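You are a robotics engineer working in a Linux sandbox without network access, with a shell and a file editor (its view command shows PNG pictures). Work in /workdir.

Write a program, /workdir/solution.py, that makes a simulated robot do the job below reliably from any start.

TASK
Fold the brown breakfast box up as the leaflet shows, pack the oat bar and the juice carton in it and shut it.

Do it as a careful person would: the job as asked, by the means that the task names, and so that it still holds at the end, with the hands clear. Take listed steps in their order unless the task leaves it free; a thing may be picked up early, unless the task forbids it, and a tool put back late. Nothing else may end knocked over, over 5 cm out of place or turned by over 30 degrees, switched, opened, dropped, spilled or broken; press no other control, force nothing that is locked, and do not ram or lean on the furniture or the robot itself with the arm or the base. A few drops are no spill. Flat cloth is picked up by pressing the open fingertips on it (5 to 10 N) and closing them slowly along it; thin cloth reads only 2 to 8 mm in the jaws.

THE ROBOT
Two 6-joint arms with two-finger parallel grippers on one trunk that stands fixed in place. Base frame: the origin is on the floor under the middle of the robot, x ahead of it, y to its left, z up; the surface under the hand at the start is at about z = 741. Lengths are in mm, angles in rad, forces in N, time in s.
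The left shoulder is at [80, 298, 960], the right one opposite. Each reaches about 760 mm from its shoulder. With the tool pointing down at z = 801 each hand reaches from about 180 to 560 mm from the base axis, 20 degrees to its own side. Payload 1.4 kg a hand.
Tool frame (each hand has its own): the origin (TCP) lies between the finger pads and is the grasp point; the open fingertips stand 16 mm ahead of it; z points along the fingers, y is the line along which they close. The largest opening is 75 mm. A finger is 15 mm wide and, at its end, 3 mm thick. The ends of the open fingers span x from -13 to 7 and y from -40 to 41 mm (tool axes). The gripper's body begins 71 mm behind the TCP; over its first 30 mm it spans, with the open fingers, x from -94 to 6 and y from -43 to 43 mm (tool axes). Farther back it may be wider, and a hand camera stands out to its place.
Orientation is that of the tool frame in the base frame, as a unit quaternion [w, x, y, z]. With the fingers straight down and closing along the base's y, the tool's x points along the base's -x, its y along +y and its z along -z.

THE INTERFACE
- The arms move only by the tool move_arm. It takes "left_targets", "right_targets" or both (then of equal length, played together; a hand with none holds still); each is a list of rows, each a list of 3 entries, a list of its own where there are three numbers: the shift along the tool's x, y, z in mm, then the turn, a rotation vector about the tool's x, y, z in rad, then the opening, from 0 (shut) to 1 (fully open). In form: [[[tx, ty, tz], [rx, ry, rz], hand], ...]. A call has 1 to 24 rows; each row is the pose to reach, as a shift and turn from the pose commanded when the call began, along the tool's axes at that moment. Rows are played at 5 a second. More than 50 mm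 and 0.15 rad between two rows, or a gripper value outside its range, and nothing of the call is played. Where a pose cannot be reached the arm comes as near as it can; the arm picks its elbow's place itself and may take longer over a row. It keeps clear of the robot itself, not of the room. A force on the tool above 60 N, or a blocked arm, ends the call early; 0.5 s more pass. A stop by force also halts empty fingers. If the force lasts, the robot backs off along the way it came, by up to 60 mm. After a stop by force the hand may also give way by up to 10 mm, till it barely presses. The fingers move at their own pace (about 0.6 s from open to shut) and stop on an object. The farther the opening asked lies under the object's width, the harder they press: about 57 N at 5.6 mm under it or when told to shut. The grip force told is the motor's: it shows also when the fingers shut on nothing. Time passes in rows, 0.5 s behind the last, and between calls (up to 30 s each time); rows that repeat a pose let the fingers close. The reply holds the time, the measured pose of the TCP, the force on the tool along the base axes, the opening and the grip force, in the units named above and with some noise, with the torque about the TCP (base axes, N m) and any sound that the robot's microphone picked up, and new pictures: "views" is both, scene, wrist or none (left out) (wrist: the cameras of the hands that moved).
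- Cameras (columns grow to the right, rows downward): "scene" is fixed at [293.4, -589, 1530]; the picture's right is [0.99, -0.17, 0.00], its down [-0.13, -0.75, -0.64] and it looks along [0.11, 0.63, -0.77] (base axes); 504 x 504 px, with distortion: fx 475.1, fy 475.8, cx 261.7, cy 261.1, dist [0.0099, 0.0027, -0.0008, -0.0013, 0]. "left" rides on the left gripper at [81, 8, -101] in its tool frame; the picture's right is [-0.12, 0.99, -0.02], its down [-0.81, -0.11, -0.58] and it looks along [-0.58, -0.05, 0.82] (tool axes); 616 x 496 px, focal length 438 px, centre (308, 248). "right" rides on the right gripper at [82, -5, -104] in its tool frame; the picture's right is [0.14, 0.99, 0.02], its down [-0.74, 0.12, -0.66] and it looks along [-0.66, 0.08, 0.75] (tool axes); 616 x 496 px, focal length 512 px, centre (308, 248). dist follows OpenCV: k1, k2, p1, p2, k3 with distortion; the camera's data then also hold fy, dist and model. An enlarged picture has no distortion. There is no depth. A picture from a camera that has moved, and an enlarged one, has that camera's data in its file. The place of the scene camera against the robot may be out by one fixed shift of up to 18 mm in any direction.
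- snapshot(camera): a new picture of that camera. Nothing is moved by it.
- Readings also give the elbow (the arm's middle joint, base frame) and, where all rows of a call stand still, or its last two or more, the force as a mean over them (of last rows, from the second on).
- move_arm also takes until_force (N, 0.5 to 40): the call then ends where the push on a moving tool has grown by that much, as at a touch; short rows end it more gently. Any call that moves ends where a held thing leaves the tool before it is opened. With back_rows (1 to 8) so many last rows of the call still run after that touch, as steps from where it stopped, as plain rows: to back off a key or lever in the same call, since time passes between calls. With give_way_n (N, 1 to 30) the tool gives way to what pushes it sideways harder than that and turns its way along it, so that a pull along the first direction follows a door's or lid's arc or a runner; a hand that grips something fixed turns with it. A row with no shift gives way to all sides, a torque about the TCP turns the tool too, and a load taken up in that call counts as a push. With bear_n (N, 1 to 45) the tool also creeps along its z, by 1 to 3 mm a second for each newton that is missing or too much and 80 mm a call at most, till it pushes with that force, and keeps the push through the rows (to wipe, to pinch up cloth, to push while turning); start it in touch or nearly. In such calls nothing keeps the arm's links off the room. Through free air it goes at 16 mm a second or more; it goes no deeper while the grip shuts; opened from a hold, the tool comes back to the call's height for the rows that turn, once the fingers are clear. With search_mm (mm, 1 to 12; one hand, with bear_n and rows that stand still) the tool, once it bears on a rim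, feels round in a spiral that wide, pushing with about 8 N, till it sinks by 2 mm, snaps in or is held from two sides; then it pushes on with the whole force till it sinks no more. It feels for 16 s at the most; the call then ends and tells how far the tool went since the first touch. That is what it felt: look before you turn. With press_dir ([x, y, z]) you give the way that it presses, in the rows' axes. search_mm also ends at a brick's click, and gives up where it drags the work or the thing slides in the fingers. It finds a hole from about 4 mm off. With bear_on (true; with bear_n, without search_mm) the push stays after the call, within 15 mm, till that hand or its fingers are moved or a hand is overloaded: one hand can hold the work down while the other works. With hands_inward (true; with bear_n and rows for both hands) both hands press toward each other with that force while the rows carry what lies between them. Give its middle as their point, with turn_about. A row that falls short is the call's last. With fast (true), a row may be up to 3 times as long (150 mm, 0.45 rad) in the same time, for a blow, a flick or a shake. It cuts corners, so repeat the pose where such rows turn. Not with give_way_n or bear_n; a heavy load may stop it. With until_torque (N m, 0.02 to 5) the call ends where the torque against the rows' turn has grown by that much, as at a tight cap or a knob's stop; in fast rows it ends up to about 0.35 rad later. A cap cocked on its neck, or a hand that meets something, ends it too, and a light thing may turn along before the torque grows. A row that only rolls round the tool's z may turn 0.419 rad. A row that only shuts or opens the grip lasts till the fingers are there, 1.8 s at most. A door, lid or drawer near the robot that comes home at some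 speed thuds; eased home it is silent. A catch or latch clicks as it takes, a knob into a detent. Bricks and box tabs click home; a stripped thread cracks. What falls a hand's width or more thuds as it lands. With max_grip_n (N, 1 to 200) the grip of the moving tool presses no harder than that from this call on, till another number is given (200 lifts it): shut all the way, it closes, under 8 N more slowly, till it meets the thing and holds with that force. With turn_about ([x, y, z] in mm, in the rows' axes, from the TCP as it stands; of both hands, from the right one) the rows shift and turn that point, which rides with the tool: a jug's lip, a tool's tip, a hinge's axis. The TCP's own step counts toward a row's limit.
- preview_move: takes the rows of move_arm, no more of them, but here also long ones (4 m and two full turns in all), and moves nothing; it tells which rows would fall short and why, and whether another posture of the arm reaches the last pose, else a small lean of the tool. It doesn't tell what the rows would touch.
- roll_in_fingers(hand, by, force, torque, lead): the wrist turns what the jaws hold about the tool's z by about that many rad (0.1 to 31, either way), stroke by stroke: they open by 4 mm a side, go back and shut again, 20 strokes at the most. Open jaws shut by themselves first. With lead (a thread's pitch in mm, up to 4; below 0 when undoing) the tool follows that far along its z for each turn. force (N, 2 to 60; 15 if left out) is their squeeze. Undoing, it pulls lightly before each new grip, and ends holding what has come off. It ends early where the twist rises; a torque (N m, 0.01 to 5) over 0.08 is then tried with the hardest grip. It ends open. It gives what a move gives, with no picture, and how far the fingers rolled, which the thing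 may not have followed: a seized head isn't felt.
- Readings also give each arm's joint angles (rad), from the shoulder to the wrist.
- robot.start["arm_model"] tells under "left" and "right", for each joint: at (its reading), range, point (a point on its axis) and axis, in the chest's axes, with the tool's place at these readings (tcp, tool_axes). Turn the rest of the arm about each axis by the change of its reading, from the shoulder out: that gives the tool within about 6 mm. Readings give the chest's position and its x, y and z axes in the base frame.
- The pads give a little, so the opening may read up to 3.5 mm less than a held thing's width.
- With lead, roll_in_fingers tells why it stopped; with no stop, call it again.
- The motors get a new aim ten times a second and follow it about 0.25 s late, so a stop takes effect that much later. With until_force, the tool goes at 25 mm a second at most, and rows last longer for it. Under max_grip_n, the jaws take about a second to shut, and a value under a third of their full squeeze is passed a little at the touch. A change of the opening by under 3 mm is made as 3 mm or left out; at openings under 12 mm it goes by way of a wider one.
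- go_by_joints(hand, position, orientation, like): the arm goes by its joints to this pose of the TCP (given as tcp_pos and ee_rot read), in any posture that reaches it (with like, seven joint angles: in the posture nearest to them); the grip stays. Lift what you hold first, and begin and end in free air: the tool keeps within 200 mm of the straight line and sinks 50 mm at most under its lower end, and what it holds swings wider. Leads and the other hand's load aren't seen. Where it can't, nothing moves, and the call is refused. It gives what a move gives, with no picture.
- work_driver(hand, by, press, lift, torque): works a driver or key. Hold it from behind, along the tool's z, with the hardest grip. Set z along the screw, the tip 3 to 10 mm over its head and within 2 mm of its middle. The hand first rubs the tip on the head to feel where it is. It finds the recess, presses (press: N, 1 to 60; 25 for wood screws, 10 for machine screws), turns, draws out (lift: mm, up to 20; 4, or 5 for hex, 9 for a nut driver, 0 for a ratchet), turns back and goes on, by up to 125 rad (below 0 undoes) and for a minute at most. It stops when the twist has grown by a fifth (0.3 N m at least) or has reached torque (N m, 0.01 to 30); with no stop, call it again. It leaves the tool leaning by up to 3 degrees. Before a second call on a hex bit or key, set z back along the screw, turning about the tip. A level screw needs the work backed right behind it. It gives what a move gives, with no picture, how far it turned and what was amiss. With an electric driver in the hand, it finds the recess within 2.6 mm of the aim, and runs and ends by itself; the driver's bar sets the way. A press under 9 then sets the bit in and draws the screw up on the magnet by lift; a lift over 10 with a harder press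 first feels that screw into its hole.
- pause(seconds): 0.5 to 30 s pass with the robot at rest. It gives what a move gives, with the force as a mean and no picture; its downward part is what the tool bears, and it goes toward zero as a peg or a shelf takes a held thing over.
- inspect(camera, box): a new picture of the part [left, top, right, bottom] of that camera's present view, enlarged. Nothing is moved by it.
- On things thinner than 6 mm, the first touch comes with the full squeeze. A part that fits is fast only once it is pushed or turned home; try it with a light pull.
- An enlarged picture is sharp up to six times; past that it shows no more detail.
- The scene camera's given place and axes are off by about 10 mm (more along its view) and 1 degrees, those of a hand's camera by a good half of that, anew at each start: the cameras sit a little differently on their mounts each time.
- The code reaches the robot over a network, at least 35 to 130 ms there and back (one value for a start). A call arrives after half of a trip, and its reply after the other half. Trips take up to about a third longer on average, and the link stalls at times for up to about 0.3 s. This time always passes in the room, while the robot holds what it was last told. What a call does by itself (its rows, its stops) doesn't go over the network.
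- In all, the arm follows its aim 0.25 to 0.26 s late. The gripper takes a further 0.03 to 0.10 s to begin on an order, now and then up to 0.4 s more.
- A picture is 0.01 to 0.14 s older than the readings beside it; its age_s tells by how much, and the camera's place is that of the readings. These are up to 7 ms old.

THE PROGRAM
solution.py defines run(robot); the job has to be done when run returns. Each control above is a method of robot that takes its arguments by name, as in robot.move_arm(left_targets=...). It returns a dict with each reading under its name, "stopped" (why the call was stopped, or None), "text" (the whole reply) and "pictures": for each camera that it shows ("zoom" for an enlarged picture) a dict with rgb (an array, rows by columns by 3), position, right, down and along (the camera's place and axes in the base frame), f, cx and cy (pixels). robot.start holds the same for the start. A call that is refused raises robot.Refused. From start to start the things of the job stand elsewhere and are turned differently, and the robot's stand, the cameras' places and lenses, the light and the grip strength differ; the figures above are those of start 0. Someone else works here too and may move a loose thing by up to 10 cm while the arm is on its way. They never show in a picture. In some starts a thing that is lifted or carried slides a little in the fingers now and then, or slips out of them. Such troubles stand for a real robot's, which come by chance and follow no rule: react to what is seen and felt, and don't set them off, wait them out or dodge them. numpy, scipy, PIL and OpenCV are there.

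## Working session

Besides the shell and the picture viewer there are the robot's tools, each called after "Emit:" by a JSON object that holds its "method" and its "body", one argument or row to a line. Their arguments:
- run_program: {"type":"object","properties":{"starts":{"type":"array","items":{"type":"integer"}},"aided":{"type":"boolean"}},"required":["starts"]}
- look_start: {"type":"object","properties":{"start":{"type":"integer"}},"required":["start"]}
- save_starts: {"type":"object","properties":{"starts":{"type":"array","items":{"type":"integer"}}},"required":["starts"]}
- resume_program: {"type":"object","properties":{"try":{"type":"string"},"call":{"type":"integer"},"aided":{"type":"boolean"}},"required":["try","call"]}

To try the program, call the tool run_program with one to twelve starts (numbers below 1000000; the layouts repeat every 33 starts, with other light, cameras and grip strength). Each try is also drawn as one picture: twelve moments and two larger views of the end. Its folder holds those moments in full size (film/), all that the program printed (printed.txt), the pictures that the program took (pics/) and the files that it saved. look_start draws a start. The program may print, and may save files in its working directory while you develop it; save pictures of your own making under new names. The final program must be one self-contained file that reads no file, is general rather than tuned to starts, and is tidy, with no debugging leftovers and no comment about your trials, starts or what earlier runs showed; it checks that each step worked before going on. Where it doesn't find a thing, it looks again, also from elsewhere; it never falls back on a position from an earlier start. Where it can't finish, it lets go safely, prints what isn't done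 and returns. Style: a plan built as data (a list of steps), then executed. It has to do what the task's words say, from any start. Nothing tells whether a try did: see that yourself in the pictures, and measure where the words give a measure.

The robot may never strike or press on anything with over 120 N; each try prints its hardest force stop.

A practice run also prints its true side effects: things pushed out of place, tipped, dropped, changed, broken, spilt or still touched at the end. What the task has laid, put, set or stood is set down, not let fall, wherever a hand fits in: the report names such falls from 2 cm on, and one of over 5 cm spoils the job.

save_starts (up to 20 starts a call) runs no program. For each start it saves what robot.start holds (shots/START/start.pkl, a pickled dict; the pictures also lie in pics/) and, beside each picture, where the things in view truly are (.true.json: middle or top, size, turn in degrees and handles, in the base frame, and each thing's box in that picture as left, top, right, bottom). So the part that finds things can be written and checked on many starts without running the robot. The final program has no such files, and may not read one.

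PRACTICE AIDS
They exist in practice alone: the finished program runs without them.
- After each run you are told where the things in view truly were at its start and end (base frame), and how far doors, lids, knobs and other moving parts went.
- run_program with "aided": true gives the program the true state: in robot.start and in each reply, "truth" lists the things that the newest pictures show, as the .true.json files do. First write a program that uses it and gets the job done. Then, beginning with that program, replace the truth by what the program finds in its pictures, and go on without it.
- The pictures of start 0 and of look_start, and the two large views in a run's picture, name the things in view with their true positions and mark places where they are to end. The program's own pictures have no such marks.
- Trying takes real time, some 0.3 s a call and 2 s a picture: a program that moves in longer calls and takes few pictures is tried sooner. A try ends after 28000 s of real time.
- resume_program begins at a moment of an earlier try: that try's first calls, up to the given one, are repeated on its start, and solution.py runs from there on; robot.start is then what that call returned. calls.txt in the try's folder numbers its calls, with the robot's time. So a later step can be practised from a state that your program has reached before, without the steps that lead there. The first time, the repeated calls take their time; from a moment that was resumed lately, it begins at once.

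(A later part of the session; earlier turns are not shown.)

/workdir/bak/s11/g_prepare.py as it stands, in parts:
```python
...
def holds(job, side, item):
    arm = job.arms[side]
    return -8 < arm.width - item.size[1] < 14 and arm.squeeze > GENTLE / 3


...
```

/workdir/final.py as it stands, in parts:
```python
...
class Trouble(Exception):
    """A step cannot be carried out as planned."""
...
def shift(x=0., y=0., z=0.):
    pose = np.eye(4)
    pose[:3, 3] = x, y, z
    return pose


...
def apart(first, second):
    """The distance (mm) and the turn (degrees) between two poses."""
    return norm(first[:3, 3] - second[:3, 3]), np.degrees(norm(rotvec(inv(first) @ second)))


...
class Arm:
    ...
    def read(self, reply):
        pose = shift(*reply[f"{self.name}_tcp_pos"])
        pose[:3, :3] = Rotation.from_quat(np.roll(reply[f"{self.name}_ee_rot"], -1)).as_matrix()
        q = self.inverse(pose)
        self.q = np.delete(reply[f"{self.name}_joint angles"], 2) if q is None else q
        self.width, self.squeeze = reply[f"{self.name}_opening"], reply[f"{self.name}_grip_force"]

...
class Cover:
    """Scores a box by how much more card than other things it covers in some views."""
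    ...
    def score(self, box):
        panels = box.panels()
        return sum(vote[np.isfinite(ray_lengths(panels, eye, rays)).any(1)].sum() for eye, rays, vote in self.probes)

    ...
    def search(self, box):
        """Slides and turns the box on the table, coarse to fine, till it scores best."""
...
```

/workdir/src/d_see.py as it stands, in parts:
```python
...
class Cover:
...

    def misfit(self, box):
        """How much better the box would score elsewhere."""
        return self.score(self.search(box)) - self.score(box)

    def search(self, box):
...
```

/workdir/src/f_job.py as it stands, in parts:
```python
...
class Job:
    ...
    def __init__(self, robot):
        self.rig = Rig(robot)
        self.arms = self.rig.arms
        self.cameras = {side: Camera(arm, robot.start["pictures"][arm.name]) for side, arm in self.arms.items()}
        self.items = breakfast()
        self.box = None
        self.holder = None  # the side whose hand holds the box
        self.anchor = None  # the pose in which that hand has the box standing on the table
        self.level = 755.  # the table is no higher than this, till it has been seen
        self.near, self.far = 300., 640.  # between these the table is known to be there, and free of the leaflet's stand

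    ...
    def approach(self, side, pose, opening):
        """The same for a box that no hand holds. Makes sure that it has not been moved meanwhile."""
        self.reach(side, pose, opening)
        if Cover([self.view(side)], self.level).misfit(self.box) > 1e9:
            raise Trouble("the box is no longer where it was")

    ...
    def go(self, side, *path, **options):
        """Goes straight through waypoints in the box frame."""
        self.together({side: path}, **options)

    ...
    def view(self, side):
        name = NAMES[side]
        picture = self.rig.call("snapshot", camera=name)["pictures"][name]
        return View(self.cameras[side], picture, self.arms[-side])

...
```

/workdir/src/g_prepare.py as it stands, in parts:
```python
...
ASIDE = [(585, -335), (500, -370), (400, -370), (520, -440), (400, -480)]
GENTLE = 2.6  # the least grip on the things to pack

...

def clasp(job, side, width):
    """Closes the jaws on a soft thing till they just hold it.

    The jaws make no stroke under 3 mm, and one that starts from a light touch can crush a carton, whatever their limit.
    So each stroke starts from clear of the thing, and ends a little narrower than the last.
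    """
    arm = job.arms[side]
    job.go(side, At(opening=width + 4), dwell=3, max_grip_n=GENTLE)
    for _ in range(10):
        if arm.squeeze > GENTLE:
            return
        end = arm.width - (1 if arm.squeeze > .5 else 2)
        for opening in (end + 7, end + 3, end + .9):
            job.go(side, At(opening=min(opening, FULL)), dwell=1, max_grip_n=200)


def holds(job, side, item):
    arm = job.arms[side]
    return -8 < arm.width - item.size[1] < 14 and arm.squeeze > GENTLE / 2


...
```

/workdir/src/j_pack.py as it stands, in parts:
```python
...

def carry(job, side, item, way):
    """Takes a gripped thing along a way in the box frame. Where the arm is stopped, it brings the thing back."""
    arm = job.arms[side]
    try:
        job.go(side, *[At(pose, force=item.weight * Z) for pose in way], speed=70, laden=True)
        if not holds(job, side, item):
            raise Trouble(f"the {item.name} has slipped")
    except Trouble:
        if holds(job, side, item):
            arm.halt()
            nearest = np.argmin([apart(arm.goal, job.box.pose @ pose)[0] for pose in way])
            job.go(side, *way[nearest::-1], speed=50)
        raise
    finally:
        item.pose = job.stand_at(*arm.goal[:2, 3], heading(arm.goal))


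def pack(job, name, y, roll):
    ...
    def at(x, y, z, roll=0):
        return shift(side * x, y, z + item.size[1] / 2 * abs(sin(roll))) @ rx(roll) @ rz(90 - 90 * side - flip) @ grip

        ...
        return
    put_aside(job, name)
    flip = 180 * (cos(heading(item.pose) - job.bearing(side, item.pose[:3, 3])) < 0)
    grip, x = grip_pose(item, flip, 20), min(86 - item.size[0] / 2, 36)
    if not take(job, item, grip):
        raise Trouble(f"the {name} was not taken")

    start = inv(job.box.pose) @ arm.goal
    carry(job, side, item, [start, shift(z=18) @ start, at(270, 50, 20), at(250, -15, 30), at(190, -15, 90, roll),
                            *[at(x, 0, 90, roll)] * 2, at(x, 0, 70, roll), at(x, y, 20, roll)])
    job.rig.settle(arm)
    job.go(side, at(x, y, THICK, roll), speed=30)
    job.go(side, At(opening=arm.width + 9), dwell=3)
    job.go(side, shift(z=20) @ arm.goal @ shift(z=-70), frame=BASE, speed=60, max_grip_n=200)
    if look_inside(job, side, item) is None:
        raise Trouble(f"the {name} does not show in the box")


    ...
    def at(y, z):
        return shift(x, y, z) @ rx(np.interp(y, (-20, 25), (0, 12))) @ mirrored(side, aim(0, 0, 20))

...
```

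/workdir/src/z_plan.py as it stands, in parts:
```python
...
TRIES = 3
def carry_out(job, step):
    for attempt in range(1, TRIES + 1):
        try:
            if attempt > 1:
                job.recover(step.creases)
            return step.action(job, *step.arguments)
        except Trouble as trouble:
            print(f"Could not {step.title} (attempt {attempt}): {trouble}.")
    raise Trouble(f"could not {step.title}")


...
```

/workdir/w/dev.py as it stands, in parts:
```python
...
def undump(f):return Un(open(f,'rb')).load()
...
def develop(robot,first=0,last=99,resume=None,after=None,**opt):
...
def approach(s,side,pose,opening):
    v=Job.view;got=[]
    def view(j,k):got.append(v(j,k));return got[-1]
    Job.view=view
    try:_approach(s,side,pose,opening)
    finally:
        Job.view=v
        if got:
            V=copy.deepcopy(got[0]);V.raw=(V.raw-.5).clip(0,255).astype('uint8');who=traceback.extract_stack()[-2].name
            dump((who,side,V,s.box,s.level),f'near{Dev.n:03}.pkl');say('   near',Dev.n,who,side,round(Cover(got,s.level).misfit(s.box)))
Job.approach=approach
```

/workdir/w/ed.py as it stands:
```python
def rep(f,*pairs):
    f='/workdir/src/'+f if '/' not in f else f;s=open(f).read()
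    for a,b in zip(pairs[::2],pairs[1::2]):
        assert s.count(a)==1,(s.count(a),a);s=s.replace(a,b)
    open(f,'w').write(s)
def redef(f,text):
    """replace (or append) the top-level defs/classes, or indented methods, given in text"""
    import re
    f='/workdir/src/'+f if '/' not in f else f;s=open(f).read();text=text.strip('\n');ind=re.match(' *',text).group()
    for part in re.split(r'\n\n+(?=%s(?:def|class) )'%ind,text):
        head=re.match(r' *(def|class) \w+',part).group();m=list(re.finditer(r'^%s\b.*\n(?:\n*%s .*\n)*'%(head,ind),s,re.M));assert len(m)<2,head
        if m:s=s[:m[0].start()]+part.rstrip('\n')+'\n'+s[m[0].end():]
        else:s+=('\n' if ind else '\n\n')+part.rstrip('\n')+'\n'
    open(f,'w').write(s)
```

```bash
cd /workdir && python - <<'E'
exec(open('w/ed.py').read())
rep('g_prepare.py','GENTLE = 2.6','GENTLE = 3.6','arm.squeeze > GENTLE / 2','arm.squeeze > GENTLE / 3')
redef('g_prepare.py','''
def clasp(job, side, width):
    """Closes the jaws on a soft thing till they just hold it.

    The jaws make no stroke under 3 mm, and one that starts from a light touch can crush a carton, whatever their limit.
    So each stroke starts from clear of the thing, and ends 1 mm narrower than the last.
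    """
    arm = job.arms[side]
    job.go(side, At(opening=width + 4), dwell=3, max_grip_n=GENTLE)
    for _ in range(16):
        if arm.squeeze > GENTLE:
            return
        for opening in arm.width + np.array([6, 2, -.1]):
            job.go(side, At(opening=min(opening, FULL)), dwell=1, max_grip_n=200)
''')
E
grep -h near runs/140_*/log.txt | awk '{k=$3" "$4; a[k]=a[k]" "$5} END{for(k in a)print k":"a[k]}'; grep -n "approach" src/*.py; cat src/h_walls.py
```

```text
take_back_ear -1: 0 0 0 2 0 0 0 2 0 0 1 0
fold_wings -1: 0 0 0 1 0 0 0 0 1 0
fold_wings 1: 0 0 0 1 0 0 0 0 1 0
press_lid 1: 0 0 0 2 0 0 0 0 0 0
tuck_flap 1: 0 0 0 26 1 20 1 29 5 4
tuck_flap -1: 0 0 0 0 0 3 7 1 0 0
src/f_job.py:43:    def approach(self, side, pose, opening):
src/h_walls.py:40:    job.approach(-1, shift(z=25) @ pin, FULL)
src/h_walls.py:84:        approach, hold = (back_wall_grip(angles["back wall"]) @ shift(z=-out) for out in (80, 0))
src/h_walls.py:85:        if all(job.arms[-1].solve(job.box.pose @ pose, SLACK / 2) is not None for pose in (approach, hold)):
src/h_walls.py:88:    job.reach(-1, approach, 40)
src/i_sides.py:34:        approach, pressing = [at(start, 100, 70), at(start - 20, 95, 30), at(start - 35, 45)], At(force=1.5 * Y)
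src/i_sides.py:36:        approach, pressing = [at(start - 35, 55, 100), at(start - 35, 55)], At()
src/i_sides.py:37:    job.reach(side, approach[0], 0)
src/i_sides.py:38:    job.go(side, *approach)
src/k_lid.py:59:        job.approach(side, grip(side, angles["lid"], angles[name], 70, LOW_WRIST), 40)
src/k_lid.py:103:    job.approach(1, under(angles["lid"], 60), 0)
src/k_lid.py:141:    job.approach(-1, behind(96, 60), 0)
src/k_lid.py:143:    job.approach(1, shift(0, -10, 35) @ on_flap(lid, flap).pose, FULL)
src/k_lid.py:167:    job.approach(1, on_lid(angles["lid"], off=30).pose, 60)


# ------------------------------------------------------------------- the front and back walls

def one_finger(point, orientation, toward, opening, force=(0, 0, 0)):
    """The waypoint that puts one fingertip at a point: of the two, the one that lies toward a direction."""
    jaw = np.sign(orientation[:3, 1] @ toward)
    return At(shift(*point) @ orientation @ shift(y=-jaw * opening / 2), opening, force)


def edge_grip(x, y, wrist, camera):
    """A pinch on the flat blank, with the wrist and the camera toward two bearings at right angles."""
    return shift(x, y, THICK / 2) @ aim(camera, wrist, 90)


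def tilted(side, angle):
    """Lifts one side of the box by turning it about the floor's other side."""
    return about((-108 * side, 0, 0), ry(-angle * side))


def flick_ear(job, push):
    """Lifts the right back ear off the table, by pushing a fingertip on its edge and drawing it up."""
    def at(point, force=(0, 0, 0)):
        return one_finger(point, aim(-90, 0, 10), X, 50, force)

    edge = np.array([167, 96, 0.])
    job.reach(1, at(edge + (5, 0, 30)).pose, 50)
    job.go(1, at(edge + (5, 0, 6)), at(edge + 4 * X, -1.5 * Z), *[at(edge, (-push, 0, up)) for up in (-2.5, -1, 0, 1)],
           speed=30)
    folds = [swung("right back ear", 0, angle) for angle in (12, 24, 36, 48, 60)]
    job.go(1, *[at(apply(fold, edge), fold[:3, :3] @ (-push, 0, 1)) for fold in folds],
           at(edge + (-15, 0, 55)), at(edge + (10, 0, 70)), speed=60)
    job.box.angles["right back ear"] = 20


def take_back_ear(job):
    """Pinches the right back ear while the left hand holds the blank down. Gives the grip on the flat wall."""
    ear, angles = "right back ear", job.box.angles
    pin = shift(-40, 15, THICK) @ aim(200, 200, 20)
    job.approach(-1, shift(z=25) @ pin, FULL)
    job.go(-1, pin, At(force=-4 * Z), speed=60)
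    for push in (5.5, 7, 8.5, 6.5, 8):
        if angles[ear] < 14 and angles["back wall"] < 15:
            job.go(-1, At(force=-4 * push * Z))
            flick_ear(job, push)
            job.look(1, (110, 60, 0), {ear: 15}, ways=[(-50, 0, 25)])
    if angles[ear] < 14 and angles["back wall"] < 15:
        raise Trouble("the ear does not come off the table")

    orientation, wall = aim(-90, 0, 45) @ ry(16), swung("back wall", angles["back wall"])
    points = [((185, 103, 35), 36), ((180, 103, 7), 36), ((148, 103, 7), 36)]
    points += [(apply(swung(ear, 0, angle), (105 + out, 103, 0)), opening)
               for out, angle, opening in ((42, 25, 36), (38, 45, 30), (16, 45, 20), (16, 45, 12))]
    path = [one_finger(point, orientation, X, opening) for point, opening in points]
    grip = shift(*apply(swung(ear, 0, 45), (121, 103, THICK / 2))) @ orientation
    job.reach(1, wall @ path[0].pose, 36)
    job.go(1, *path, At(grip, 0), frame=job.box.pose @ wall, speed=80, dwell=3)
    job.go(-1, At(), shift(z=40) @ pin)
    angles[ear] = 45
    job.check_pinch(1)
    return grip


def back_wall_grip(angle):
    """The left hand's pinch on the back wall, between its ear and the lid's wing."""
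    return swung("back wall", angle) @ edge_grip(-93, 123, 148, 58)


def raise_back_wall(job):
    """The right hand draws the back wall up by its ear and brings it to where the left can take it over."""
    if job.holder:
        return
    angles, lead = job.box.angles, job.stand_at(360, -25, -82)
    job.look(1, (60, 40, 0), {"back wall": 3, "right back ear": 3})
    if angles["back wall"] < 10 and not lies_square(job, 3):
        square_blank(job)
    grip = take_back_ear(job)
    job.reach(-1, shift(-260, -30, 110) @ aim(-110))
    job.go(1, *[swung("back wall", angle) @ grip for angle in np.linspace(angles["back wall"], 73, 7)])
    for _ in range(3):
        angles["back wall"], job.box.pose = 71, lead
        job.go(1, swung("back wall", 73) @ grip, speed=60)
        job.look(-1, (-70, 60, 30), {"back wall": 6, "lid": 2}, loose=(12, 12, 2, 2, 1, 4))
        approach, hold = (back_wall_grip(angles["back wall"]) @ shift(z=-out) for out in (80, 0))
        if all(job.arms[-1].solve(job.box.pose @ pose, SLACK / 2) is not None for pose in (approach, hold)):
            break
        lead = job.stand_at(375, -10, -88) @ inv(job.stand_at(*job.box.pose[:2, 3], heading(job.box.pose))) @ lead
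    job.reach(-1, approach, 40)
    job.go(-1, hold)
    job.pinch(-1)
    job.holder, job.anchor = -1, job.arms[-1].goal
    job.let_go(1)


def raise_front_wall(job):
    """The left hand tips the box, so that the right can pinch the front ear and draw the wall up by it."""
    def grip(wall, ear, out=0):
        return swung("right front ear", wall, ear) @ edge_grip(127, -102.5, -42, -132) @ shift(z=-out)

    held, tilt, start = job.held(), tilted(1, 8), job.box.angles["front wall"]
    if start > 35:
        return
    scoop = grip(start, 40)
    job.reach(1, tilt @ shift(60, 0, 30) @ scoop, 50)
    job.together({-1: [tilt @ held], 1: [At(), tilt @ shift(50, 0, -14) @ scoop]})
    job.go(1, tilt @ shift(8, 0, -14) @ scoop, At(tilt @ shift(z=-6) @ scoop, 24), At(tilt @ scoop, 0), speed=50, dwell=3)
    job.check_pinch(1)
    job.together({-1: [At(held, force=-2 * Z)], 1: [grip(start, 52)]}, speed=60)
    job.check_pinch(1, -1)
    job.go(1, *[At(grip(wall, np.interp(wall, (0, 40, 80, 105), (52, 35, -10, -5))), force=-2 * Z)
                for wall in np.linspace(start, 105, 8)])
    job.go(1, grip(80, 0), grip(60, 5), speed=80)
    job.let_go(1)
    job.box.angles.update({"front wall": 52, "right front ear": 0})
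    job.look(1, (60, -30, 30), {"front wall": 10, "right front ear": 12})
    if job.box.angles["front wall"] < 35:
        raise Trouble("the front wall did not come up")


def crease_front_wall(job):
    """Presses the front wall far over, so that it stands upright when it has sprung back."""
    def pose(y, z, lean):
        return shift(-35, y, z) @ ry(12) @ aim(0, -90, lean)

    def on_wall(angle):
        return pose(*apply(swung("front wall", angle), (0, -122.5, -1.5))[1:], np.interp(angle, (40, 140), (25, 12)))

    def push(angle):
        return np.interp(angle, (50, 90, 138, 142, 150), (0, 3.5, 6, 10, 20)) * apply(rx(-min(angle, 150)), Z)

    def press(angles, speed):
        job.together({1: [At(on_wall(angle), force=push(angle)) for angle in angles],
                      -1: [At(force=(0, min(0, .5 - push(angle) @ (0, 1, .4 * (angle > 90))), -1)) for angle in angles]},
                     speed=speed)

    job.reach(1, pose(-135, 100, 15), 0)
    job.go(1, pose(-130, 25, 22))
    press((55, 65, 78, 90, 100, 110, 120, 130, 138), 60)
    press((142, 150, 160), 40)
    job.rig.call("pause", seconds=15)
    press((130, 115), 50)
    job.together({1: [on_wall(angle) for angle in (100, 85, 70, 60)] + [pose(-110, 120, 15)], -1: [At(force=-Z)]}, speed=50)
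    job.box.angles.update({"front wall": 89, "right front ear": -14, "left front ear": -18})
    job.look(1, (60, -30, 30), {"front wall": 7, "right front ear": 10, "left front ear": 5, "back wall": 2})
    if job.box.angles["front wall"] < 72:
        raise Trouble("the front wall does not stay upright")


def lean_back_wall(job, angle):
    """Sets the back wall to an angle, if the left hand holds it."""
    if job.holder == -1:
        job.anchor = job.box.pose @ swung("back wall", angle - job.box.angles["back wall"]) @ job.held()
        job.go(-1, job.keeping(3), speed=20, dwell=2)
        job.box.angles["back wall"] = angle


def hold_back_wall(job):
    """Stands the back wall upright and sets the box where the right hand reaches all round it."""
    upright = back_wall_grip(94)
    job.together({-1: [back_wall_grip(angle) for angle in np.linspace(job.box.angles["back wall"], 94, 4)],
                  1: [shift(260, 0, 120) @ aim(-60, -20, 35)]})
    job.box.pose = job.stand_at(475, -15, -86)
    job.anchor = job.box.pose @ upright
    job.box.angles.update({"back wall": 94, "right back ear": 22})
    job.go(-1, upright, speed=50)
    job.arms[-1].insist(1)
    job.go(-1, upright, At(force=-Z))
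    job.look(1, (60, 0, 30), {"back wall": 3, "right back ear": 8})
    if job.box.angles["back wall"] < 85:
        raise Trouble("the back wall is not upright")
```

```bash
cd /workdir && cat > w/t25.py <<'E'
exec(open('/workdir/w/dev.py').read())
import collections
R=collections.defaultdict(list);rng=np.random.default_rng(0)
for f in sorted(glob.glob('runs/140_*/near*.pkl')):
    who,side,V,box,level=undump(f);V.raw=V.raw.astype('float32')+.5
    c=Cover([V],level)
    for d in (0,15,30,60):
        a=rng.uniform(0,360);b=Box(shift(d*cos(a),d*sin(a))@box.pose,box.angles)
        s=c.search(b);R[who,side,d].append((c.score(s)-c.score(b),apart(s.pose,b.pose)[0]))
for k in sorted(R):print(*k,' '.join(f'{m:.0f}/{x:.0f}' for m,x in sorted(R[k])))
E
time python w/t25.py; cat src/k_lid.py
```

```text
fold_wings -1 0 0/0 0/0 0/0 0/0 0/0 0/0 0/0 0/6 1/6 1/6
fold_wings -1 15 3/12 6/12 12/14 18/20 19/14 20/20 29/18 29/14 33/14 51/13
fold_wings -1 30 15/25 38/26 41/28 42/31 45/35 46/48 63/32 76/28 79/28 90/28
fold_wings -1 60 34/64 41/56 93/52 105/66 111/62 137/59 143/64 156/90 166/70 168/52
fold_wings 1 0 0/0 0/0 0/0 0/0 0/0 0/0 0/0 0/0 1/0 1/12
fold_wings 1 15 3/13 4/19 5/12 5/14 8/12 9/12 12/14 24/31 28/26 29/28
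fold_wings 1 30 8/31 11/25 13/38 15/19 19/34 29/56 36/27 46/26 47/28 49/32
fold_wings 1 60 24/53 24/56 32/28 36/52 50/52 52/58 66/56 71/59 79/63 89/106
press_lid 1 0 0/0 0/0 0/0 0/0 0/0 0/0 0/0 0/0 0/0 2/6
press_lid 1 15 14/12 31/14 32/20 41/18 55/18 59/18 62/13 70/18 95/14 100/14
press_lid 1 30 84/28 85/34 86/31 101/28 107/31 115/32 123/26 135/31 137/32 205/32
press_lid 1 60 138/56 163/56 180/58 220/62 273/59 300/62 315/62 327/59 355/59 421/59
take_back_ear -1 0 0/0 0/0 0/0 0/0 0/0 0/0 0/0 0/0 0/6 1/6 2/6 2/13
take_back_ear -1 15 0/9 4/20 4/31 4/13 4/12 4/26 5/6 6/19 7/18 7/26 8/18 9/6
take_back_ear -1 30 8/28 11/23 12/28 14/26 14/27 15/44 16/28 17/44 18/25 19/31 20/31 22/25
take_back_ear -1 60 20/59 20/58 25/62 28/50 31/53 31/62 33/56 33/62 36/63 37/68 37/50 100/52
tuck_flap -1 0 0/0 0/0 0/13 0/19 0/6 0/0 0/19 1/6 3/31 7/31
tuck_flap -1 15 0/0 0/6 1/0 8/25 21/119 23/44 26/63 26/44 58/40 76/56
tuck_flap -1 30 1/25 7/6 26/119 45/50 54/25 57/79 190/40 210/49 316/25 347/40
tuck_flap -1 60 84/97 109/50 114/97 123/101 136/50 344/70 409/102 445/76 488/106 618/25
tuck_flap 1 0 0/0 0/6 0/6 1/0 1/0 4/0 5/0 20/9 26/14 29/13
tuck_flap 1 15 7/25 8/0 10/13 14/25 19/6 33/38 55/12 74/19 85/20 93/26
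tuck_flap 1 30 24/25 27/26 39/26 42/26 65/34 93/23 118/35 131/35 148/38 155/42
tuck_flap 1 60 54/75 64/56 76/63 142/63 149/50 159/53 183/58 252/69 259/66 269/64


# ----------------------------------------------------------------------------------- the lid

WINGS = {side: f"{name} wing" for side, name in NAMES.items()}
LOW_WRIST = 35   # a hand on a wing comes in under the flap with its wrist this low,
HIGH_WRIST = 47  # and lowers the lid with it this high, which keeps its camera off the table


def fold_flap(job):
    """Pinches the tuck flap on the upright lid and bends it forward."""
    def grip(flap, out=0):
        upright = shift(30, 66.5, 240) @ aim(0, 0, 50) @ shift(z=-out)
        return swung("flap", angles["back wall"], angles["lid"], flap) @ inv(swung("flap", 90)) @ upright

    angles = job.box.angles
    hold_side_wall(job, -1, 450, 110, -115)
    job.look(1, (60, 66, 170), {"lid": 3, "flap": 4}, ways=[(0, 0, 45)])
    job.reach(1, grip(angles["flap"], 70), 50)
    job.go(1, grip(angles["flap"]))
    job.pinch(1)
    job.go(1, *map(grip, np.linspace(angles["flap"], 92, 7)), speed=80)
    job.rig.call("pause", seconds=3)
    job.go(1, *map(grip, (75, 60, 45)), speed=80)
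    job.let_go(1)
    angles["flap"] = 42
    job.look(1, (60, 50, 170), {"lid": 3, "flap": 10}, ways=[(0, 0, 45)])
    if angles["flap"] < 25:
        raise Trouble("the flap is not folded")


def fold_wings(job):
    """Both hands fold the wings and lower the lid till they are between the side walls; one then presses it on."""
    def grip(side, lid, wing, out=0, wrist=HIGH_WRIST):
        fold = swung(WINGS[side], angles["back wall"], lid, wing)
        return fold @ mirrored(side, edge_grip(146, 214, wrist, wrist - 90)) @ shift(z=-out)

    def both(lid, wing, push=(0, 0), wrist=HIGH_WRIST):
        """Takes the lid and both wings from where they are to these angles."""
        stages = {side: np.linspace((angles["lid"], angles[name], push[0]), (lid, wing, push[1]), 5)
                  for side, name in WINGS.items()}
        job.together({side: [At(grip(side, *stage[:2], 0, wrist), force=-stage[2] * Z) for stage in stages[side]]
                      for side in NAMES}, speed=70)
        angles.update({"lid": lid, **dict.fromkeys(WINGS.values(), wing)})

    def leaving(side):
        return [At(), At(opening=14), At(), At(), grip(side, 38, 88, 35), shift(45 * side, 0, 20) @ grip(side, 33, 75, 35)]

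    def on_flap(lid, push=0, off=0):
        point = apply(swung("flap", angles["back wall"], lid, angles["flap"]), (35, 281, -2 - off))
        return At(shift(*point) @ aim(-60, -30, 35), 0, -push * Z)

    angles, (distance, angle) = job.box.angles, apart(job.box.pose, job.stand_at(430, 5, -90))
    if angles["lid"] < 15 and (distance > 45 or angle > 8):
        set_box_down(job)
    views = [view for side in NAMES for view in job.views_of(side, (70 * side, 66, 110), [(0, 0, 30)])]
    job.refit(views, dict.fromkeys(("lid", "flap", *WINGS.values()), 3))
    for side, name in WINGS.items():
        job.approach(side, grip(side, angles["lid"], angles[name], 70, LOW_WRIST), 40)
    job.together({side: [grip(side, angles["lid"], angles[name], 0, LOW_WRIST)] for side, name in WINGS.items()})
    job.pinch(*NAMES)
    both(angles["lid"], 50, wrist=LOW_WRIST)
    job.box.pose = job.stand_at(452, 10, -89)
    both(angles["lid"], 93, wrist=LOW_WRIST)
    job.together({side: [At(opening=9)] for side in NAMES}, dwell=2)
    job.together({side: [grip(side, angles["lid"], 93)] for side in NAMES}, dwell=2)
    job.pinch(*NAMES)
    both(34, 93, (2, 4.5))
    both(40, 91, (4.5, 5))
    job.check_pinch(*NAMES)
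    angles.update({"lid": 38, **dict.fromkeys(WINGS.values(), 88)})
    job.together({1: leaving(1), -1: [At(force=-6 * Z)]}, speed=80)
    job.reach(1, on_flap(38, off=35).pose, 0)
    job.go(1, on_flap(38), speed=50)
    job.together({-1: leaving(-1), 1: [on_flap(42, 4)]}, speed=80)
    job.go(1, *[on_flap(lid, 3) for lid in (47, 51, 55)], speed=40)
    job.rig.call("pause", seconds=8)
    job.go(1, on_flap(52, 1), on_flap(45), on_flap(40, off=30), speed=40)
    angles["lid"] = 42
    look_at_lid(job, dict.fromkeys(WINGS.values(), 10))
    if angles["lid"] < 27 or min(angles[name] for name in WINGS.values()) < 45:
        raise Trouble("the wings are not between the side walls")
    angles.update(dict.fromkeys(WINGS.values(), 88))


def look_at_lid(job, creases=()):
    views = [view for side in NAMES for view in job.views_of(side, (20 * side, -10, 70))]
    return job.refit(views, {"lid": 10, "flap": 15, **dict(creases)})


def flap_is_in(job):
    _, y, z = apply(folded(job.box.angles)["flap"], (0, 328, 0))
    return job.box.angles["lid"] > 80 or y > -76 and z < 66


def lift_lid(job):
    """Raises a lid whose flap has come down before the front wall, with a fingertip under its corner."""
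    def under(lid, out=0):
        point = apply(swung("lid", angles["back wall"], lid), (80, 263, 22))
        return shift(*point) @ rz(-87 - heading(job.box.pose)) @ aim(190, 0, 70) @ shift(z=-out)

    angles = job.box.angles
    job.approach(1, under(angles["lid"], 60), 0)
    job.go(1, under(angles["lid"], 22), speed=50)
    job.rig.settle(job.arms[1])
    job.go(1, *map(under, np.linspace(angles["lid"], 34, 6)), under(36, 60), speed=40)
    angles["lid"] = 42
    look_at_lid(job)
    if angles["lid"] > 56:
        raise Trouble("the lid does not come up again")


def tuck_flap(job):
    """One finger bends the flap under the half-shut lid; the other then takes the lid down with it.

    The left hand backs the box meanwhile.
    """
    def on_flap(lid, flap, push=0):
        point = apply(swung("flap", angles["back wall"], lid, flap), (10, 301, 0))
        opening = np.interp(flap, (90, 120), (FULL, 56))
        return one_finger(point, rx(8) @ aim(0, 0, 27), -Y, opening, push * unit((10, 66.5, 70) - point))

    def on_lid(lid, tilt, opening, push, down):
        point = apply(swung("lid", angles["back wall"], lid), (10, 220, 0))
        return one_finger(point, rx(tilt) @ aim(0, 0, 27), Y, opening, push * Y - down * Z)

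    def behind(y, out=0):
        return shift(10, y, 50) @ aim(190, 185, 61) @ shift(z=-out)

    def press(at):
        job.together({1: [at], -1: [At(force=-at.force * Y)]}, speed=50, dwell=1)
        for arm in job.arms.values():
            arm.insist()

    angles = job.box.angles
    if flap_is_in(job):
        return
    if angles["lid"] > 53:
        lift_lid(job)
    lid, flap = angles["lid"], angles["flap"]
    job.approach(-1, behind(96, 60), 0)
    job.go(-1, behind(96), behind(82), speed=50)
    job.approach(1, shift(0, -10, 35) @ on_flap(lid, flap).pose, FULL)
    for angle, bend in zip(np.linspace(lid, 46, 7), np.linspace(flap, 118, 7)):
        press(on_flap(angle, bend, min((bend - flap) / 10, 5)))
    for stage in ((49, 8, 45, 4, 4), (56, 15, 44, 2, 5.5), (63, 22, 44, 1, 6), (70, 27, 44, 1, 6.5), (71, 27, 44, 1, 6.5)):
        press(on_lid(*stage))
    for stage in ((72, 21, 52, 0, 6.5), (75, 10, 66, 0, 6.5), (83, 5, FULL, 0, 8), (90, 5, FULL, 0, 10)):
        press(on_lid(*stage))
    for arm in job.arms.values():
        arm.relax()
    job.together({1: [At(), shift(z=60) @ on_lid(90, 5, FULL, 0, 0).pose], -1: [behind(96), behind(96, 60)]}, speed=80)
    angles.update({"lid": 86, "flap": 93})
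    look_at_lid(job)
    if not flap_is_in(job):
        raise Trouble("the flap is not in the box")


def press_lid(job):
    def on_lid(lid, push=0, off=0):
        point = apply(swung("lid", angles["back wall"], lid), (0, 250, -2.5 - off))
        return At(shift(*point) @ rx(15) @ aim(-90), 60, -push * Z)

    angles = job.box.angles
    tuck_flap(job)
    job.rest(-1)
    job.approach(1, on_lid(angles["lid"], off=30).pose, 60)
    job.go(1, *map(on_lid, np.linspace(angles["lid"], 91, 4), (0, 2, 3, 4)), on_lid(91, 12), speed=35)
    job.rig.call("pause", seconds=10)
    ajar = job.miss(1)[2] > 10
    job.go(1, on_lid(91), on_lid(91, off=60))
    angles.update({"lid": 90, "flap": 90})
    look_at_lid(job)
    if ajar or angles["lid"] <= 80:
        raise Trouble("the lid does not stay shut")


def set_box_down(job):
    hold_side_wall(job, -1, 410, 0, -90)
    job.let_go(-1, 30, 90)
real	0m26.699s
user	0m26.541s
sys	0m0.242s
```

```bash
cd /workdir && python - <<'E'
exec(open('w/ed.py').read())
rep('d_see.py','''    def misfit(self, box):
        """How much better the box would score elsewhere."""
        return self.score(self.search(box)) - self.score(box)
''','''    def shows_moved(self, box):
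        """Whether the box would score clearly better elsewhere."""
        best = self.search(box)
        return self.score(best) - self.score(box) > 12 and apart(best.pose, box.pose)[0] > 22
''')
rep('f_job.py','if Cover([self.view(side)], self.level).misfit(self.box) > 1e9:','if self.wary and Cover([self.view(side)], self.level).shows_moved(self.box):',
'''        self.level = 755.''','''        self.wary = True  # whether a step is begun anew on a mere doubt
        self.level = 755.''')
rep('z_plan.py','''        try:
            if attempt > 1:''','''        job.wary = attempt < TRIES
        try:
            if attempt > 1:''')
rep('j_pack.py','''        job.go(side, *[At(pose, force=item.weight * Z) for pose in way], speed=70, laden=True)
        if not holds(job, side, item):
            raise Trouble(f"the {item.name} has slipped")
''','''        for leg in (low, high):
            job.go(side, *[At(pose, force=item.weight * Z) for pose in leg], speed=70, laden=True)
            if not holds(job, side, item):
                raise Trouble(f"the {item.name} has slipped")
''','''def carry(job, side, item, way):
    """Takes a gripped thing along a way in the box frame. Where the arm is stopped, it brings the thing back."""
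    arm = job.arms[side]
''','''def carry(job, side, item, low, high):
    """Takes a gripped thing along two legs of a way in the box frame. Where the arm is stopped, it brings it back."""
    arm, way = job.arms[side], low + high
''','''[start, shift(z=18) @ start, at(270, 50, 20), at(250, -15, 30), at(190, -15, 90, roll),
                            *[at(x, 0, 90, roll)] * 2, at(x, 0, 70, roll), at(x, y, 20, roll)])''','''[start, shift(z=18) @ start, at(270, 50, 20), at(250, -15, 30)],
          [at(190, -15, 90, roll), *[at(x, 0, 90, roll)] * 2, at(x, 0, 70, roll), at(x, y, 20, roll)])''')
rep('/workdir/w/dev.py',"round(Cover(got,s.level).misfit(s.box))","round((c:=Cover(got,s.level)).score(b:=c.search(s.box))-c.score(s.box)),round(apart(b.pose,s.box.pose)[0])")
E
cat w/t15.py; python w/dry.py 2>&1 | tail -3; cat > solution.py <<'E'
exec(open('/workdir/w/dev.py').read())
def run(robot):develop(robot)
E
```

```text
import re,glob,sys
N=0
for f in sorted(glob.glob('/workdir/runs/*/log.txt')):
    T=re.sub(r'\[ +','[',re.sub(' +',' ',open(f).read()));S=re.split(r'(?:^|\n)== \d+: ',T);o=[]
    for s in S:
        m=re.match(r'(\d+) (put|lay|pack) the (\w+)',s)
        if not m:continue
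        L=[l for l in s.split('\n')[1:] if re.match(r'\d+ [lr] | !!',l)]
        P=[(re.match(r'(\d+) . \[(.*?)\] e\[(.*?)\] f\[(.*?)\] w(\S+)',l),l) for l in L]
        for i,(p,l) in enumerate(P):
            if not p:
                if 'click' not in l:o.append(f'{m[1]}{m[3][0]}:'+l[4:60])
            elif i>1 and i+1<len(P) and P[i-1][0] and P[i+1][0] and 33<float(p[5])<57 and float(P[i+1][0][5])>float(p[5])+7 and abs(float(P[i-1][0][5])-float(p[5]))<1 and int(p[2].split()[2]) not in range(780,1000):
                N+=1;ez=float(p[3].split()[2])
                if ez>4.5:o.append(f'{m[1]}{m[3][0]}: {p[1]} ez {ez}')
    if o:print(f.split('/')[3],o)
print(N)
   i 2753 juice carton 0.4 [ 448.1 -206.8] 180 [86.5 50.3 31.4] 
== 2753: end2
done 38s
```

Emit:
{"method": "run_program", "body": {
  "starts": [75,76,81,78,79,80,83,99,100,101,102,103],
  "aided": true
}}

```text
start 75: the program ran to its end; ended at 1341 s after 610 calls; force stops 0; side effects: none; picture: runs/163_start75/film.png
truly, at the start (base frame, mm): brown breakfast box middle [447.0, 127.0, 738.0], turned -131.0 degrees; oat bar middle [456.0, 507.0, 745.0], turned -110.0 degrees; brown breakfast box inside top [450.0, 124.0, 739.0], turned -131.0 degrees; juice carton middle [432.0, -228.0, 752.0], turned -33.0 degrees; brown breakfast box right inner wall middle [302.0, -36.0, 738.0], turned to 0.0 degrees (shut 90.0, open 0.0); brown breakfast box right wall top middle [327.0, -8.0, 738.0], turned to 0.0 degrees (shut 90.0, open 0.0); brown breakfast box right outer wall middle [352.0, 20.0, 738.0], turned to 0.0 degrees (shut 90.0, open 0.0); brown breakfast box right front ear middle [283.0, 92.0, 738.0], turned to -0.0 degrees (shut 90.0, open 0.0); brown breakfast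 box right back ear middle [432.0, -40.0, 738.0], turned to 0.0 degrees (shut 90.0, open 0.0); brown breakfast box front wall middle [371.0, 194.0, 738.0], turned to 0.0 degrees (shut 90.0, open 0.0); brown breakfast box right lid wing middle [516.0, -99.0, 738.0], turned to 0.0 degrees (shut 90.0, open 0.0); brown breakfast box back wall middle [523.0, 60.0, 738.0], turned to -0.0 degrees (shut 90.0, open 0.0); brown breakfast box lid middle [597.0, -6.0, 738.0], turned to 0.0 degrees (shut 90.0, open 0.0); brown breakfast box left front ear middle [461.0, 294.0, 738.0], turned to -0.0 degrees (shut 90.0, open 0.0); brown breakfast box left outer wall middle [541.0, 234.0, 738.0], turned to 0.0 degrees (shut 90.0, open 0.0)
truly, at the end (base frame, mm): brown breakfast box left wall top middle [426.0, 109.0, 807.0], turned to 88.0 degrees (shut 90.0, open 0.0); brown breakfast box right wall top middle [448.0, -100.0, 807.0], turned to 86.5 degrees (shut 90.0, open 0.0); brown breakfast box left lid wing middle [427.0, 102.0, 778.0], turned to 89.1 degrees (shut 90.0, open 0.0); brown breakfast box lid middle [438.0, 5.0, 804.0], turned to 91.1 degrees (shut 90.0, open 0.0); brown breakfast box right lid wing middle [447.0, -92.0, 778.0], turned to 89.1 degrees (shut 90.0, open 0.0); brown breakfast box left inner wall middle [427.0, 106.0, 773.0], turned to 91.4 degrees (shut 90.0, open 0.0); brown breakfast box left outer wall middle [426.0, 113.0, 772.0], turned to 89.6 degrees (shut 90.0, open 0.0); brown breakfast box right front ear middle [411.0, -104.0, 771.0], turned to 89.6 degrees (shut 90.0, open 0.0); brown breakfast box right inner wall middle [448.0, -96.0, 773.0], turned to 92.9 degrees (shut 90.0, open 0.0); brown breakfast box right outer wall middle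 [448.0, -103.0, 772.0], turned to 89.6 degrees (shut 90.0, open 0.0); brown breakfast box front wall middle [371.0, -2.0, 772.0], turned to 89.4 degrees (shut 90.0, open 0.0); brown breakfast box tuck flap middle [374.0, -2.0, 771.0], turned to 88.5 degrees (shut 90.0, open 0.0); brown breakfast box back wall middle [503.0, 11.0, 772.0], turned to 90.9 degrees (shut 90.0, open 0.0)
truly, parts that move: brown breakfast box right inner wall turns from 90 (shut) to 0 (open) degrees: 0 at the start, 0 to 108.9 on the way, 92.9 at the end; brown breakfast box right wall top turns from 90 (shut) to 0 (open) degrees: 0 at the start, 0 to 98.6 on the way, 86.5 at the end; brown breakfast box right outer wall turns from 90 (shut) to 0 (open) degrees: 0 at the start, -0.6 to 90.4 on the way, 89.6 at the end; brown breakfast box right front ear turns from 90 (shut) to 0 (open) degrees: -0 at the start, -34.7 to 139.3 on the way, 89.6 at the end; brown breakfast box right back ear turns from 90 (shut) to 0 (open) degrees: 0 at the start, 0 to 143 on the way, 89.6 at the end; brown breakfast box front wall turns from 90 (shut) to 0 (open) degrees: 0 at the start, -1.5 to 150.6 on the way, 89.4 at the end; brown breakfast box right lid wing turns from 90 (shut) to 0 (open) degrees: 0 at the start, 0 to 92 on the way, 89.1 at the end; brown breakfast box back wall turns from 90 (shut) to 0 (open) degrees: -0 at the start, -0 to 96.4 on the way, 90.9 at the end
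done 2404s

start 76: the program ran to its end; ended at 1399 s after 630 calls; force stops 0; side effects: none; picture: runs/163_start76/film.png
truly, at the start (base frame, mm): brown breakfast box middle [376.0, -82.0, 734.0], turned -31.0 degrees; oat bar middle [482.0, 293.0, 741.0], turned -29.0 degrees; brown breakfast box inside top [378.0, -78.0, 736.0], turned -31.0 degrees; juice carton middle [363.0, -406.0, 747.0], turned -59.0 degrees; brown breakfast box left back ear middle [311.0, 73.0, 734.0], turned to 0.0 degrees (shut 90.0, open 0.0); brown breakfast box left outer wall middle [253.0, -9.0, 734.0], turned to -0.0 degrees (shut 90.0, open 0.0); brown breakfast box left wall top middle [221.0, 11.0, 734.0], turned to -0.0 degrees (shut 90.0, open 0.0); brown breakfast box back wall middle [428.0, 5.0, 734.0], turned to -0.0 degrees (shut 90.0, open 0.0); brown breakfast box left lid wing middle [373.0, 154.0, 734.0], turned to 0.0 degrees (shut 90.0, open 0.0); brown breakfast box left inner wall middle [189.0, 30.0, 734.0], turned to -0.0 degrees (shut 90.0, open 0.0); brown breakfast box lid middle [479.0, 91.0, 734.0], turned to 0.0 degrees (shut 90.0, open 0.0); brown breakfast box left front ear middle [209.0, -98.0, 734.0], turned to -0.0 degrees (shut 90.0, open 0.0); brown breakfast box front wall middle [325.0, -168.0, 734.0], turned to 0.0 degrees (shut 90.0, open 0.0); brown breakfast box tuck flap middle [528.0, 173.0, 734.0], turned to -0.0 degrees (shut 90.0, open 0.0); brown breakfast box right back ear middle [543.0, -65.0, 734.0], turned to 0.0 degrees (shut 90.0, open 0.0); brown breakfast box right lid wing middle [585.0, 29.0, 734.0], turned to 0.0 degrees (shut 90.0, open 0.0)
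truly, at the end (base frame, mm): brown breakfast box left wall top middle [412.0, 125.0, 803.0], turned to 86.1 degrees (shut 90.0, open 0.0); brown breakfast box right wall top middle [436.0, -84.0, 803.0], turned to 88.5 degrees (shut 90.0, open 0.0); brown breakfast box left lid wing middle [414.0, 117.0, 775.0], turned to 89.1 degrees (shut 90.0, open 0.0); brown breakfast box left inner wall middle [413.0, 121.0, 770.0], turned to 93.3 degrees (shut 90.0, open 0.0); brown breakfast box left outer wall middle [412.0, 128.0, 769.0], turned to 89.6 degrees (shut 90.0, open 0.0); brown breakfast box lid middle [425.0, 21.0, 801.0], turned to 91.0 degrees (shut 90.0, open 0.0); brown breakfast box right front ear middle [399.0, -88.0, 768.0], turned to 89.6 degrees (shut 90.0, open 0.0); brown breakfast box right lid wing middle [435.0, -76.0, 775.0], turned to 89.1 degrees (shut 90.0, open 0.0); brown breakfast box right inner wall middle [435.0, -80.0, 769.0], turned to 90.9 degrees (shut 90.0, open 0.0); brown breakfast box right outer wall middle [436.0, -87.0, 769.0], turned to 89.6 degrees (shut 90.0, open 0.0); brown breakfast box front wall middle [358.0, 13.0, 768.0], turned to 89.3 degrees (shut 90.0, open 0.0); brown breakfast box tuck flap middle [361.0, 13.0, 767.0], turned to 88.6 degrees (shut 90.0, open 0.0); brown breakfast box back wall middle [490.0, 28.0, 769.0], turned to 91.0 degrees (shut 90.0, open 0.0)
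truly, parts that move: brown breakfast box left back ear turns from 90 (shut) to 0 (open) degrees: 0 at the start, -5.1 to 147.3 on the way, 89.6 at the end; brown breakfast box left outer wall turns from 90 (shut) to 0 (open) degrees: -0 at the start, -1.1 to 90.4 on the way, 89.6 at the end; brown breakfast box left wall top turns from 90 (shut) to 0 (open) degrees: -0 at the start, -0 to 99.7 on the way, 86.1 at the end; brown breakfast box back wall turns from 90 (shut) to 0 (open) degrees: -0 at the start, -0 to 96.8 on the way, 91 at the end; brown breakfast box left lid wing turns from 90 (shut) to 0 (open) degrees: 0 at the start, 0 to 92.5 on the way, 89.1 at the end; brown breakfast box left inner wall turns from 90 (shut) to 0 (open) degrees: -0 at the start, -0 to 110.1 on the way, 93.3 at the end; brown breakfast box lid turns from 90 (shut) to 0 (open) degrees: 0 at the start, -4.4 to 91.1 on the way, 91 at the end; brown breakfast box left front ear turns from 90 (shut) to 0 (open) degrees: -0 at the start, -71.3 to 145.8 on the way, 89.6 at the end
Could not fold the right back ear in (attempt 1): the ear does not stay folded.
done 2715s

start 81: the program ran to its end; ended at 1360 s after 620 calls; force stops 0; side effects: none; picture: runs/163_start81/film.png
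truly, at the start (base frame, mm): brown breakfast box middle [437.0, 48.0, 746.0], turned -135.0 degrees; oat bar middle [627.0, 366.0, 754.0], turned 53.0 degrees; brown breakfast box inside top [440.0, 45.0, 747.0], turned -135.0 degrees; juice carton middle [343.0, -207.0, 761.0], turned 122.0 degrees; brown breakfast box right wall top middle [308.0, -79.0, 746.0], turned to 0.0 degrees (shut 90.0, open 0.0); brown breakfast box right outer wall middle [335.0, -53.0, 746.0], turned to 0.0 degrees (shut 90.0, open 0.0); brown breakfast box right inner wall middle [282.0, -105.0, 746.0], turned to 0.0 degrees (shut 90.0, open 0.0); brown breakfast box right back ear middle [411.0, -118.0, 746.0], turned to 0.0 degrees (shut 90.0, open 0.0); brown breakfast box right front ear middle [271.0, 24.0, 746.0], turned to -0.0 degrees (shut 90.0, open 0.0); brown breakfast box right lid wing middle [491.0, -182.0, 746.0], turned to 0.0 degrees (shut 90.0, open 0.0); brown breakfast box back wall middle [508.0, -24.0, 746.0], turned to -0.0 degrees (shut 90.0, open 0.0); brown breakfast box front wall middle [367.0, 120.0, 746.0], turned to 0.0 degrees (shut 90.0, open 0.0); brown breakfast box lid middle [578.0, -95.0, 746.0], turned to 0.0 degrees (shut 90.0, open 0.0); brown breakfast box left outer wall middle [539.0, 148.0, 746.0], turned to 0.0 degrees (shut 90.0, open 0.0); brown breakfast box left back ear middle [603.0, 71.0, 746.0], turned to 0.0 degrees (shut 90.0, open 0.0); brown breakfast box tuck flap middle [645.0, -164.0, 746.0], turned to -0.0 degrees (shut 90.0, open 0.0)
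truly, at the end (base frame, mm): brown breakfast box left wall top middle [439.0, 122.0, 815.0], turned to 86.6 degrees (shut 90.0, open 0.0); brown breakfast box right wall top middle [444.0, -89.0, 815.0], turned to 82.4 degrees (shut 90.0, open 0.0); brown breakfast box left lid wing middle [439.0, 114.0, 787.0], turned to 89.1 degrees (shut 90.0, open 0.0); brown breakfast box right lid wing middle [444.0, -81.0, 787.0], turned to 89.1 degrees (shut 90.0, open 0.0); brown breakfast box left inner wall middle [439.0, 118.0, 781.0], turned to 92.8 degrees (shut 90.0, open 0.0); brown breakfast box left outer wall middle [439.0, 125.0, 781.0], turned to 89.6 degrees (shut 90.0, open 0.0); brown breakfast box right inner wall middle [444.0, -85.0, 782.0], turned to 97.0 degrees (shut 90.0, open 0.0); brown breakfast box right outer wall middle [445.0, -92.0, 781.0], turned to 89.7 degrees (shut 90.0, open 0.0); brown breakfast box lid middle [442.0, 17.0, 813.0], turned to 91.0 degrees (shut 90.0, open 0.0); brown breakfast box front wall middle [375.0, 15.0, 780.0], turned to 89.3 degrees (shut 90.0, open 0.0); brown breakfast box tuck flap middle [378.0, 15.0, 779.0], turned to 88.7 degrees (shut 90.0, open 0.0); brown breakfast box back wall middle [507.0, 18.0, 781.0], turned to 91.1 degrees (shut 90.0, open 0.0)
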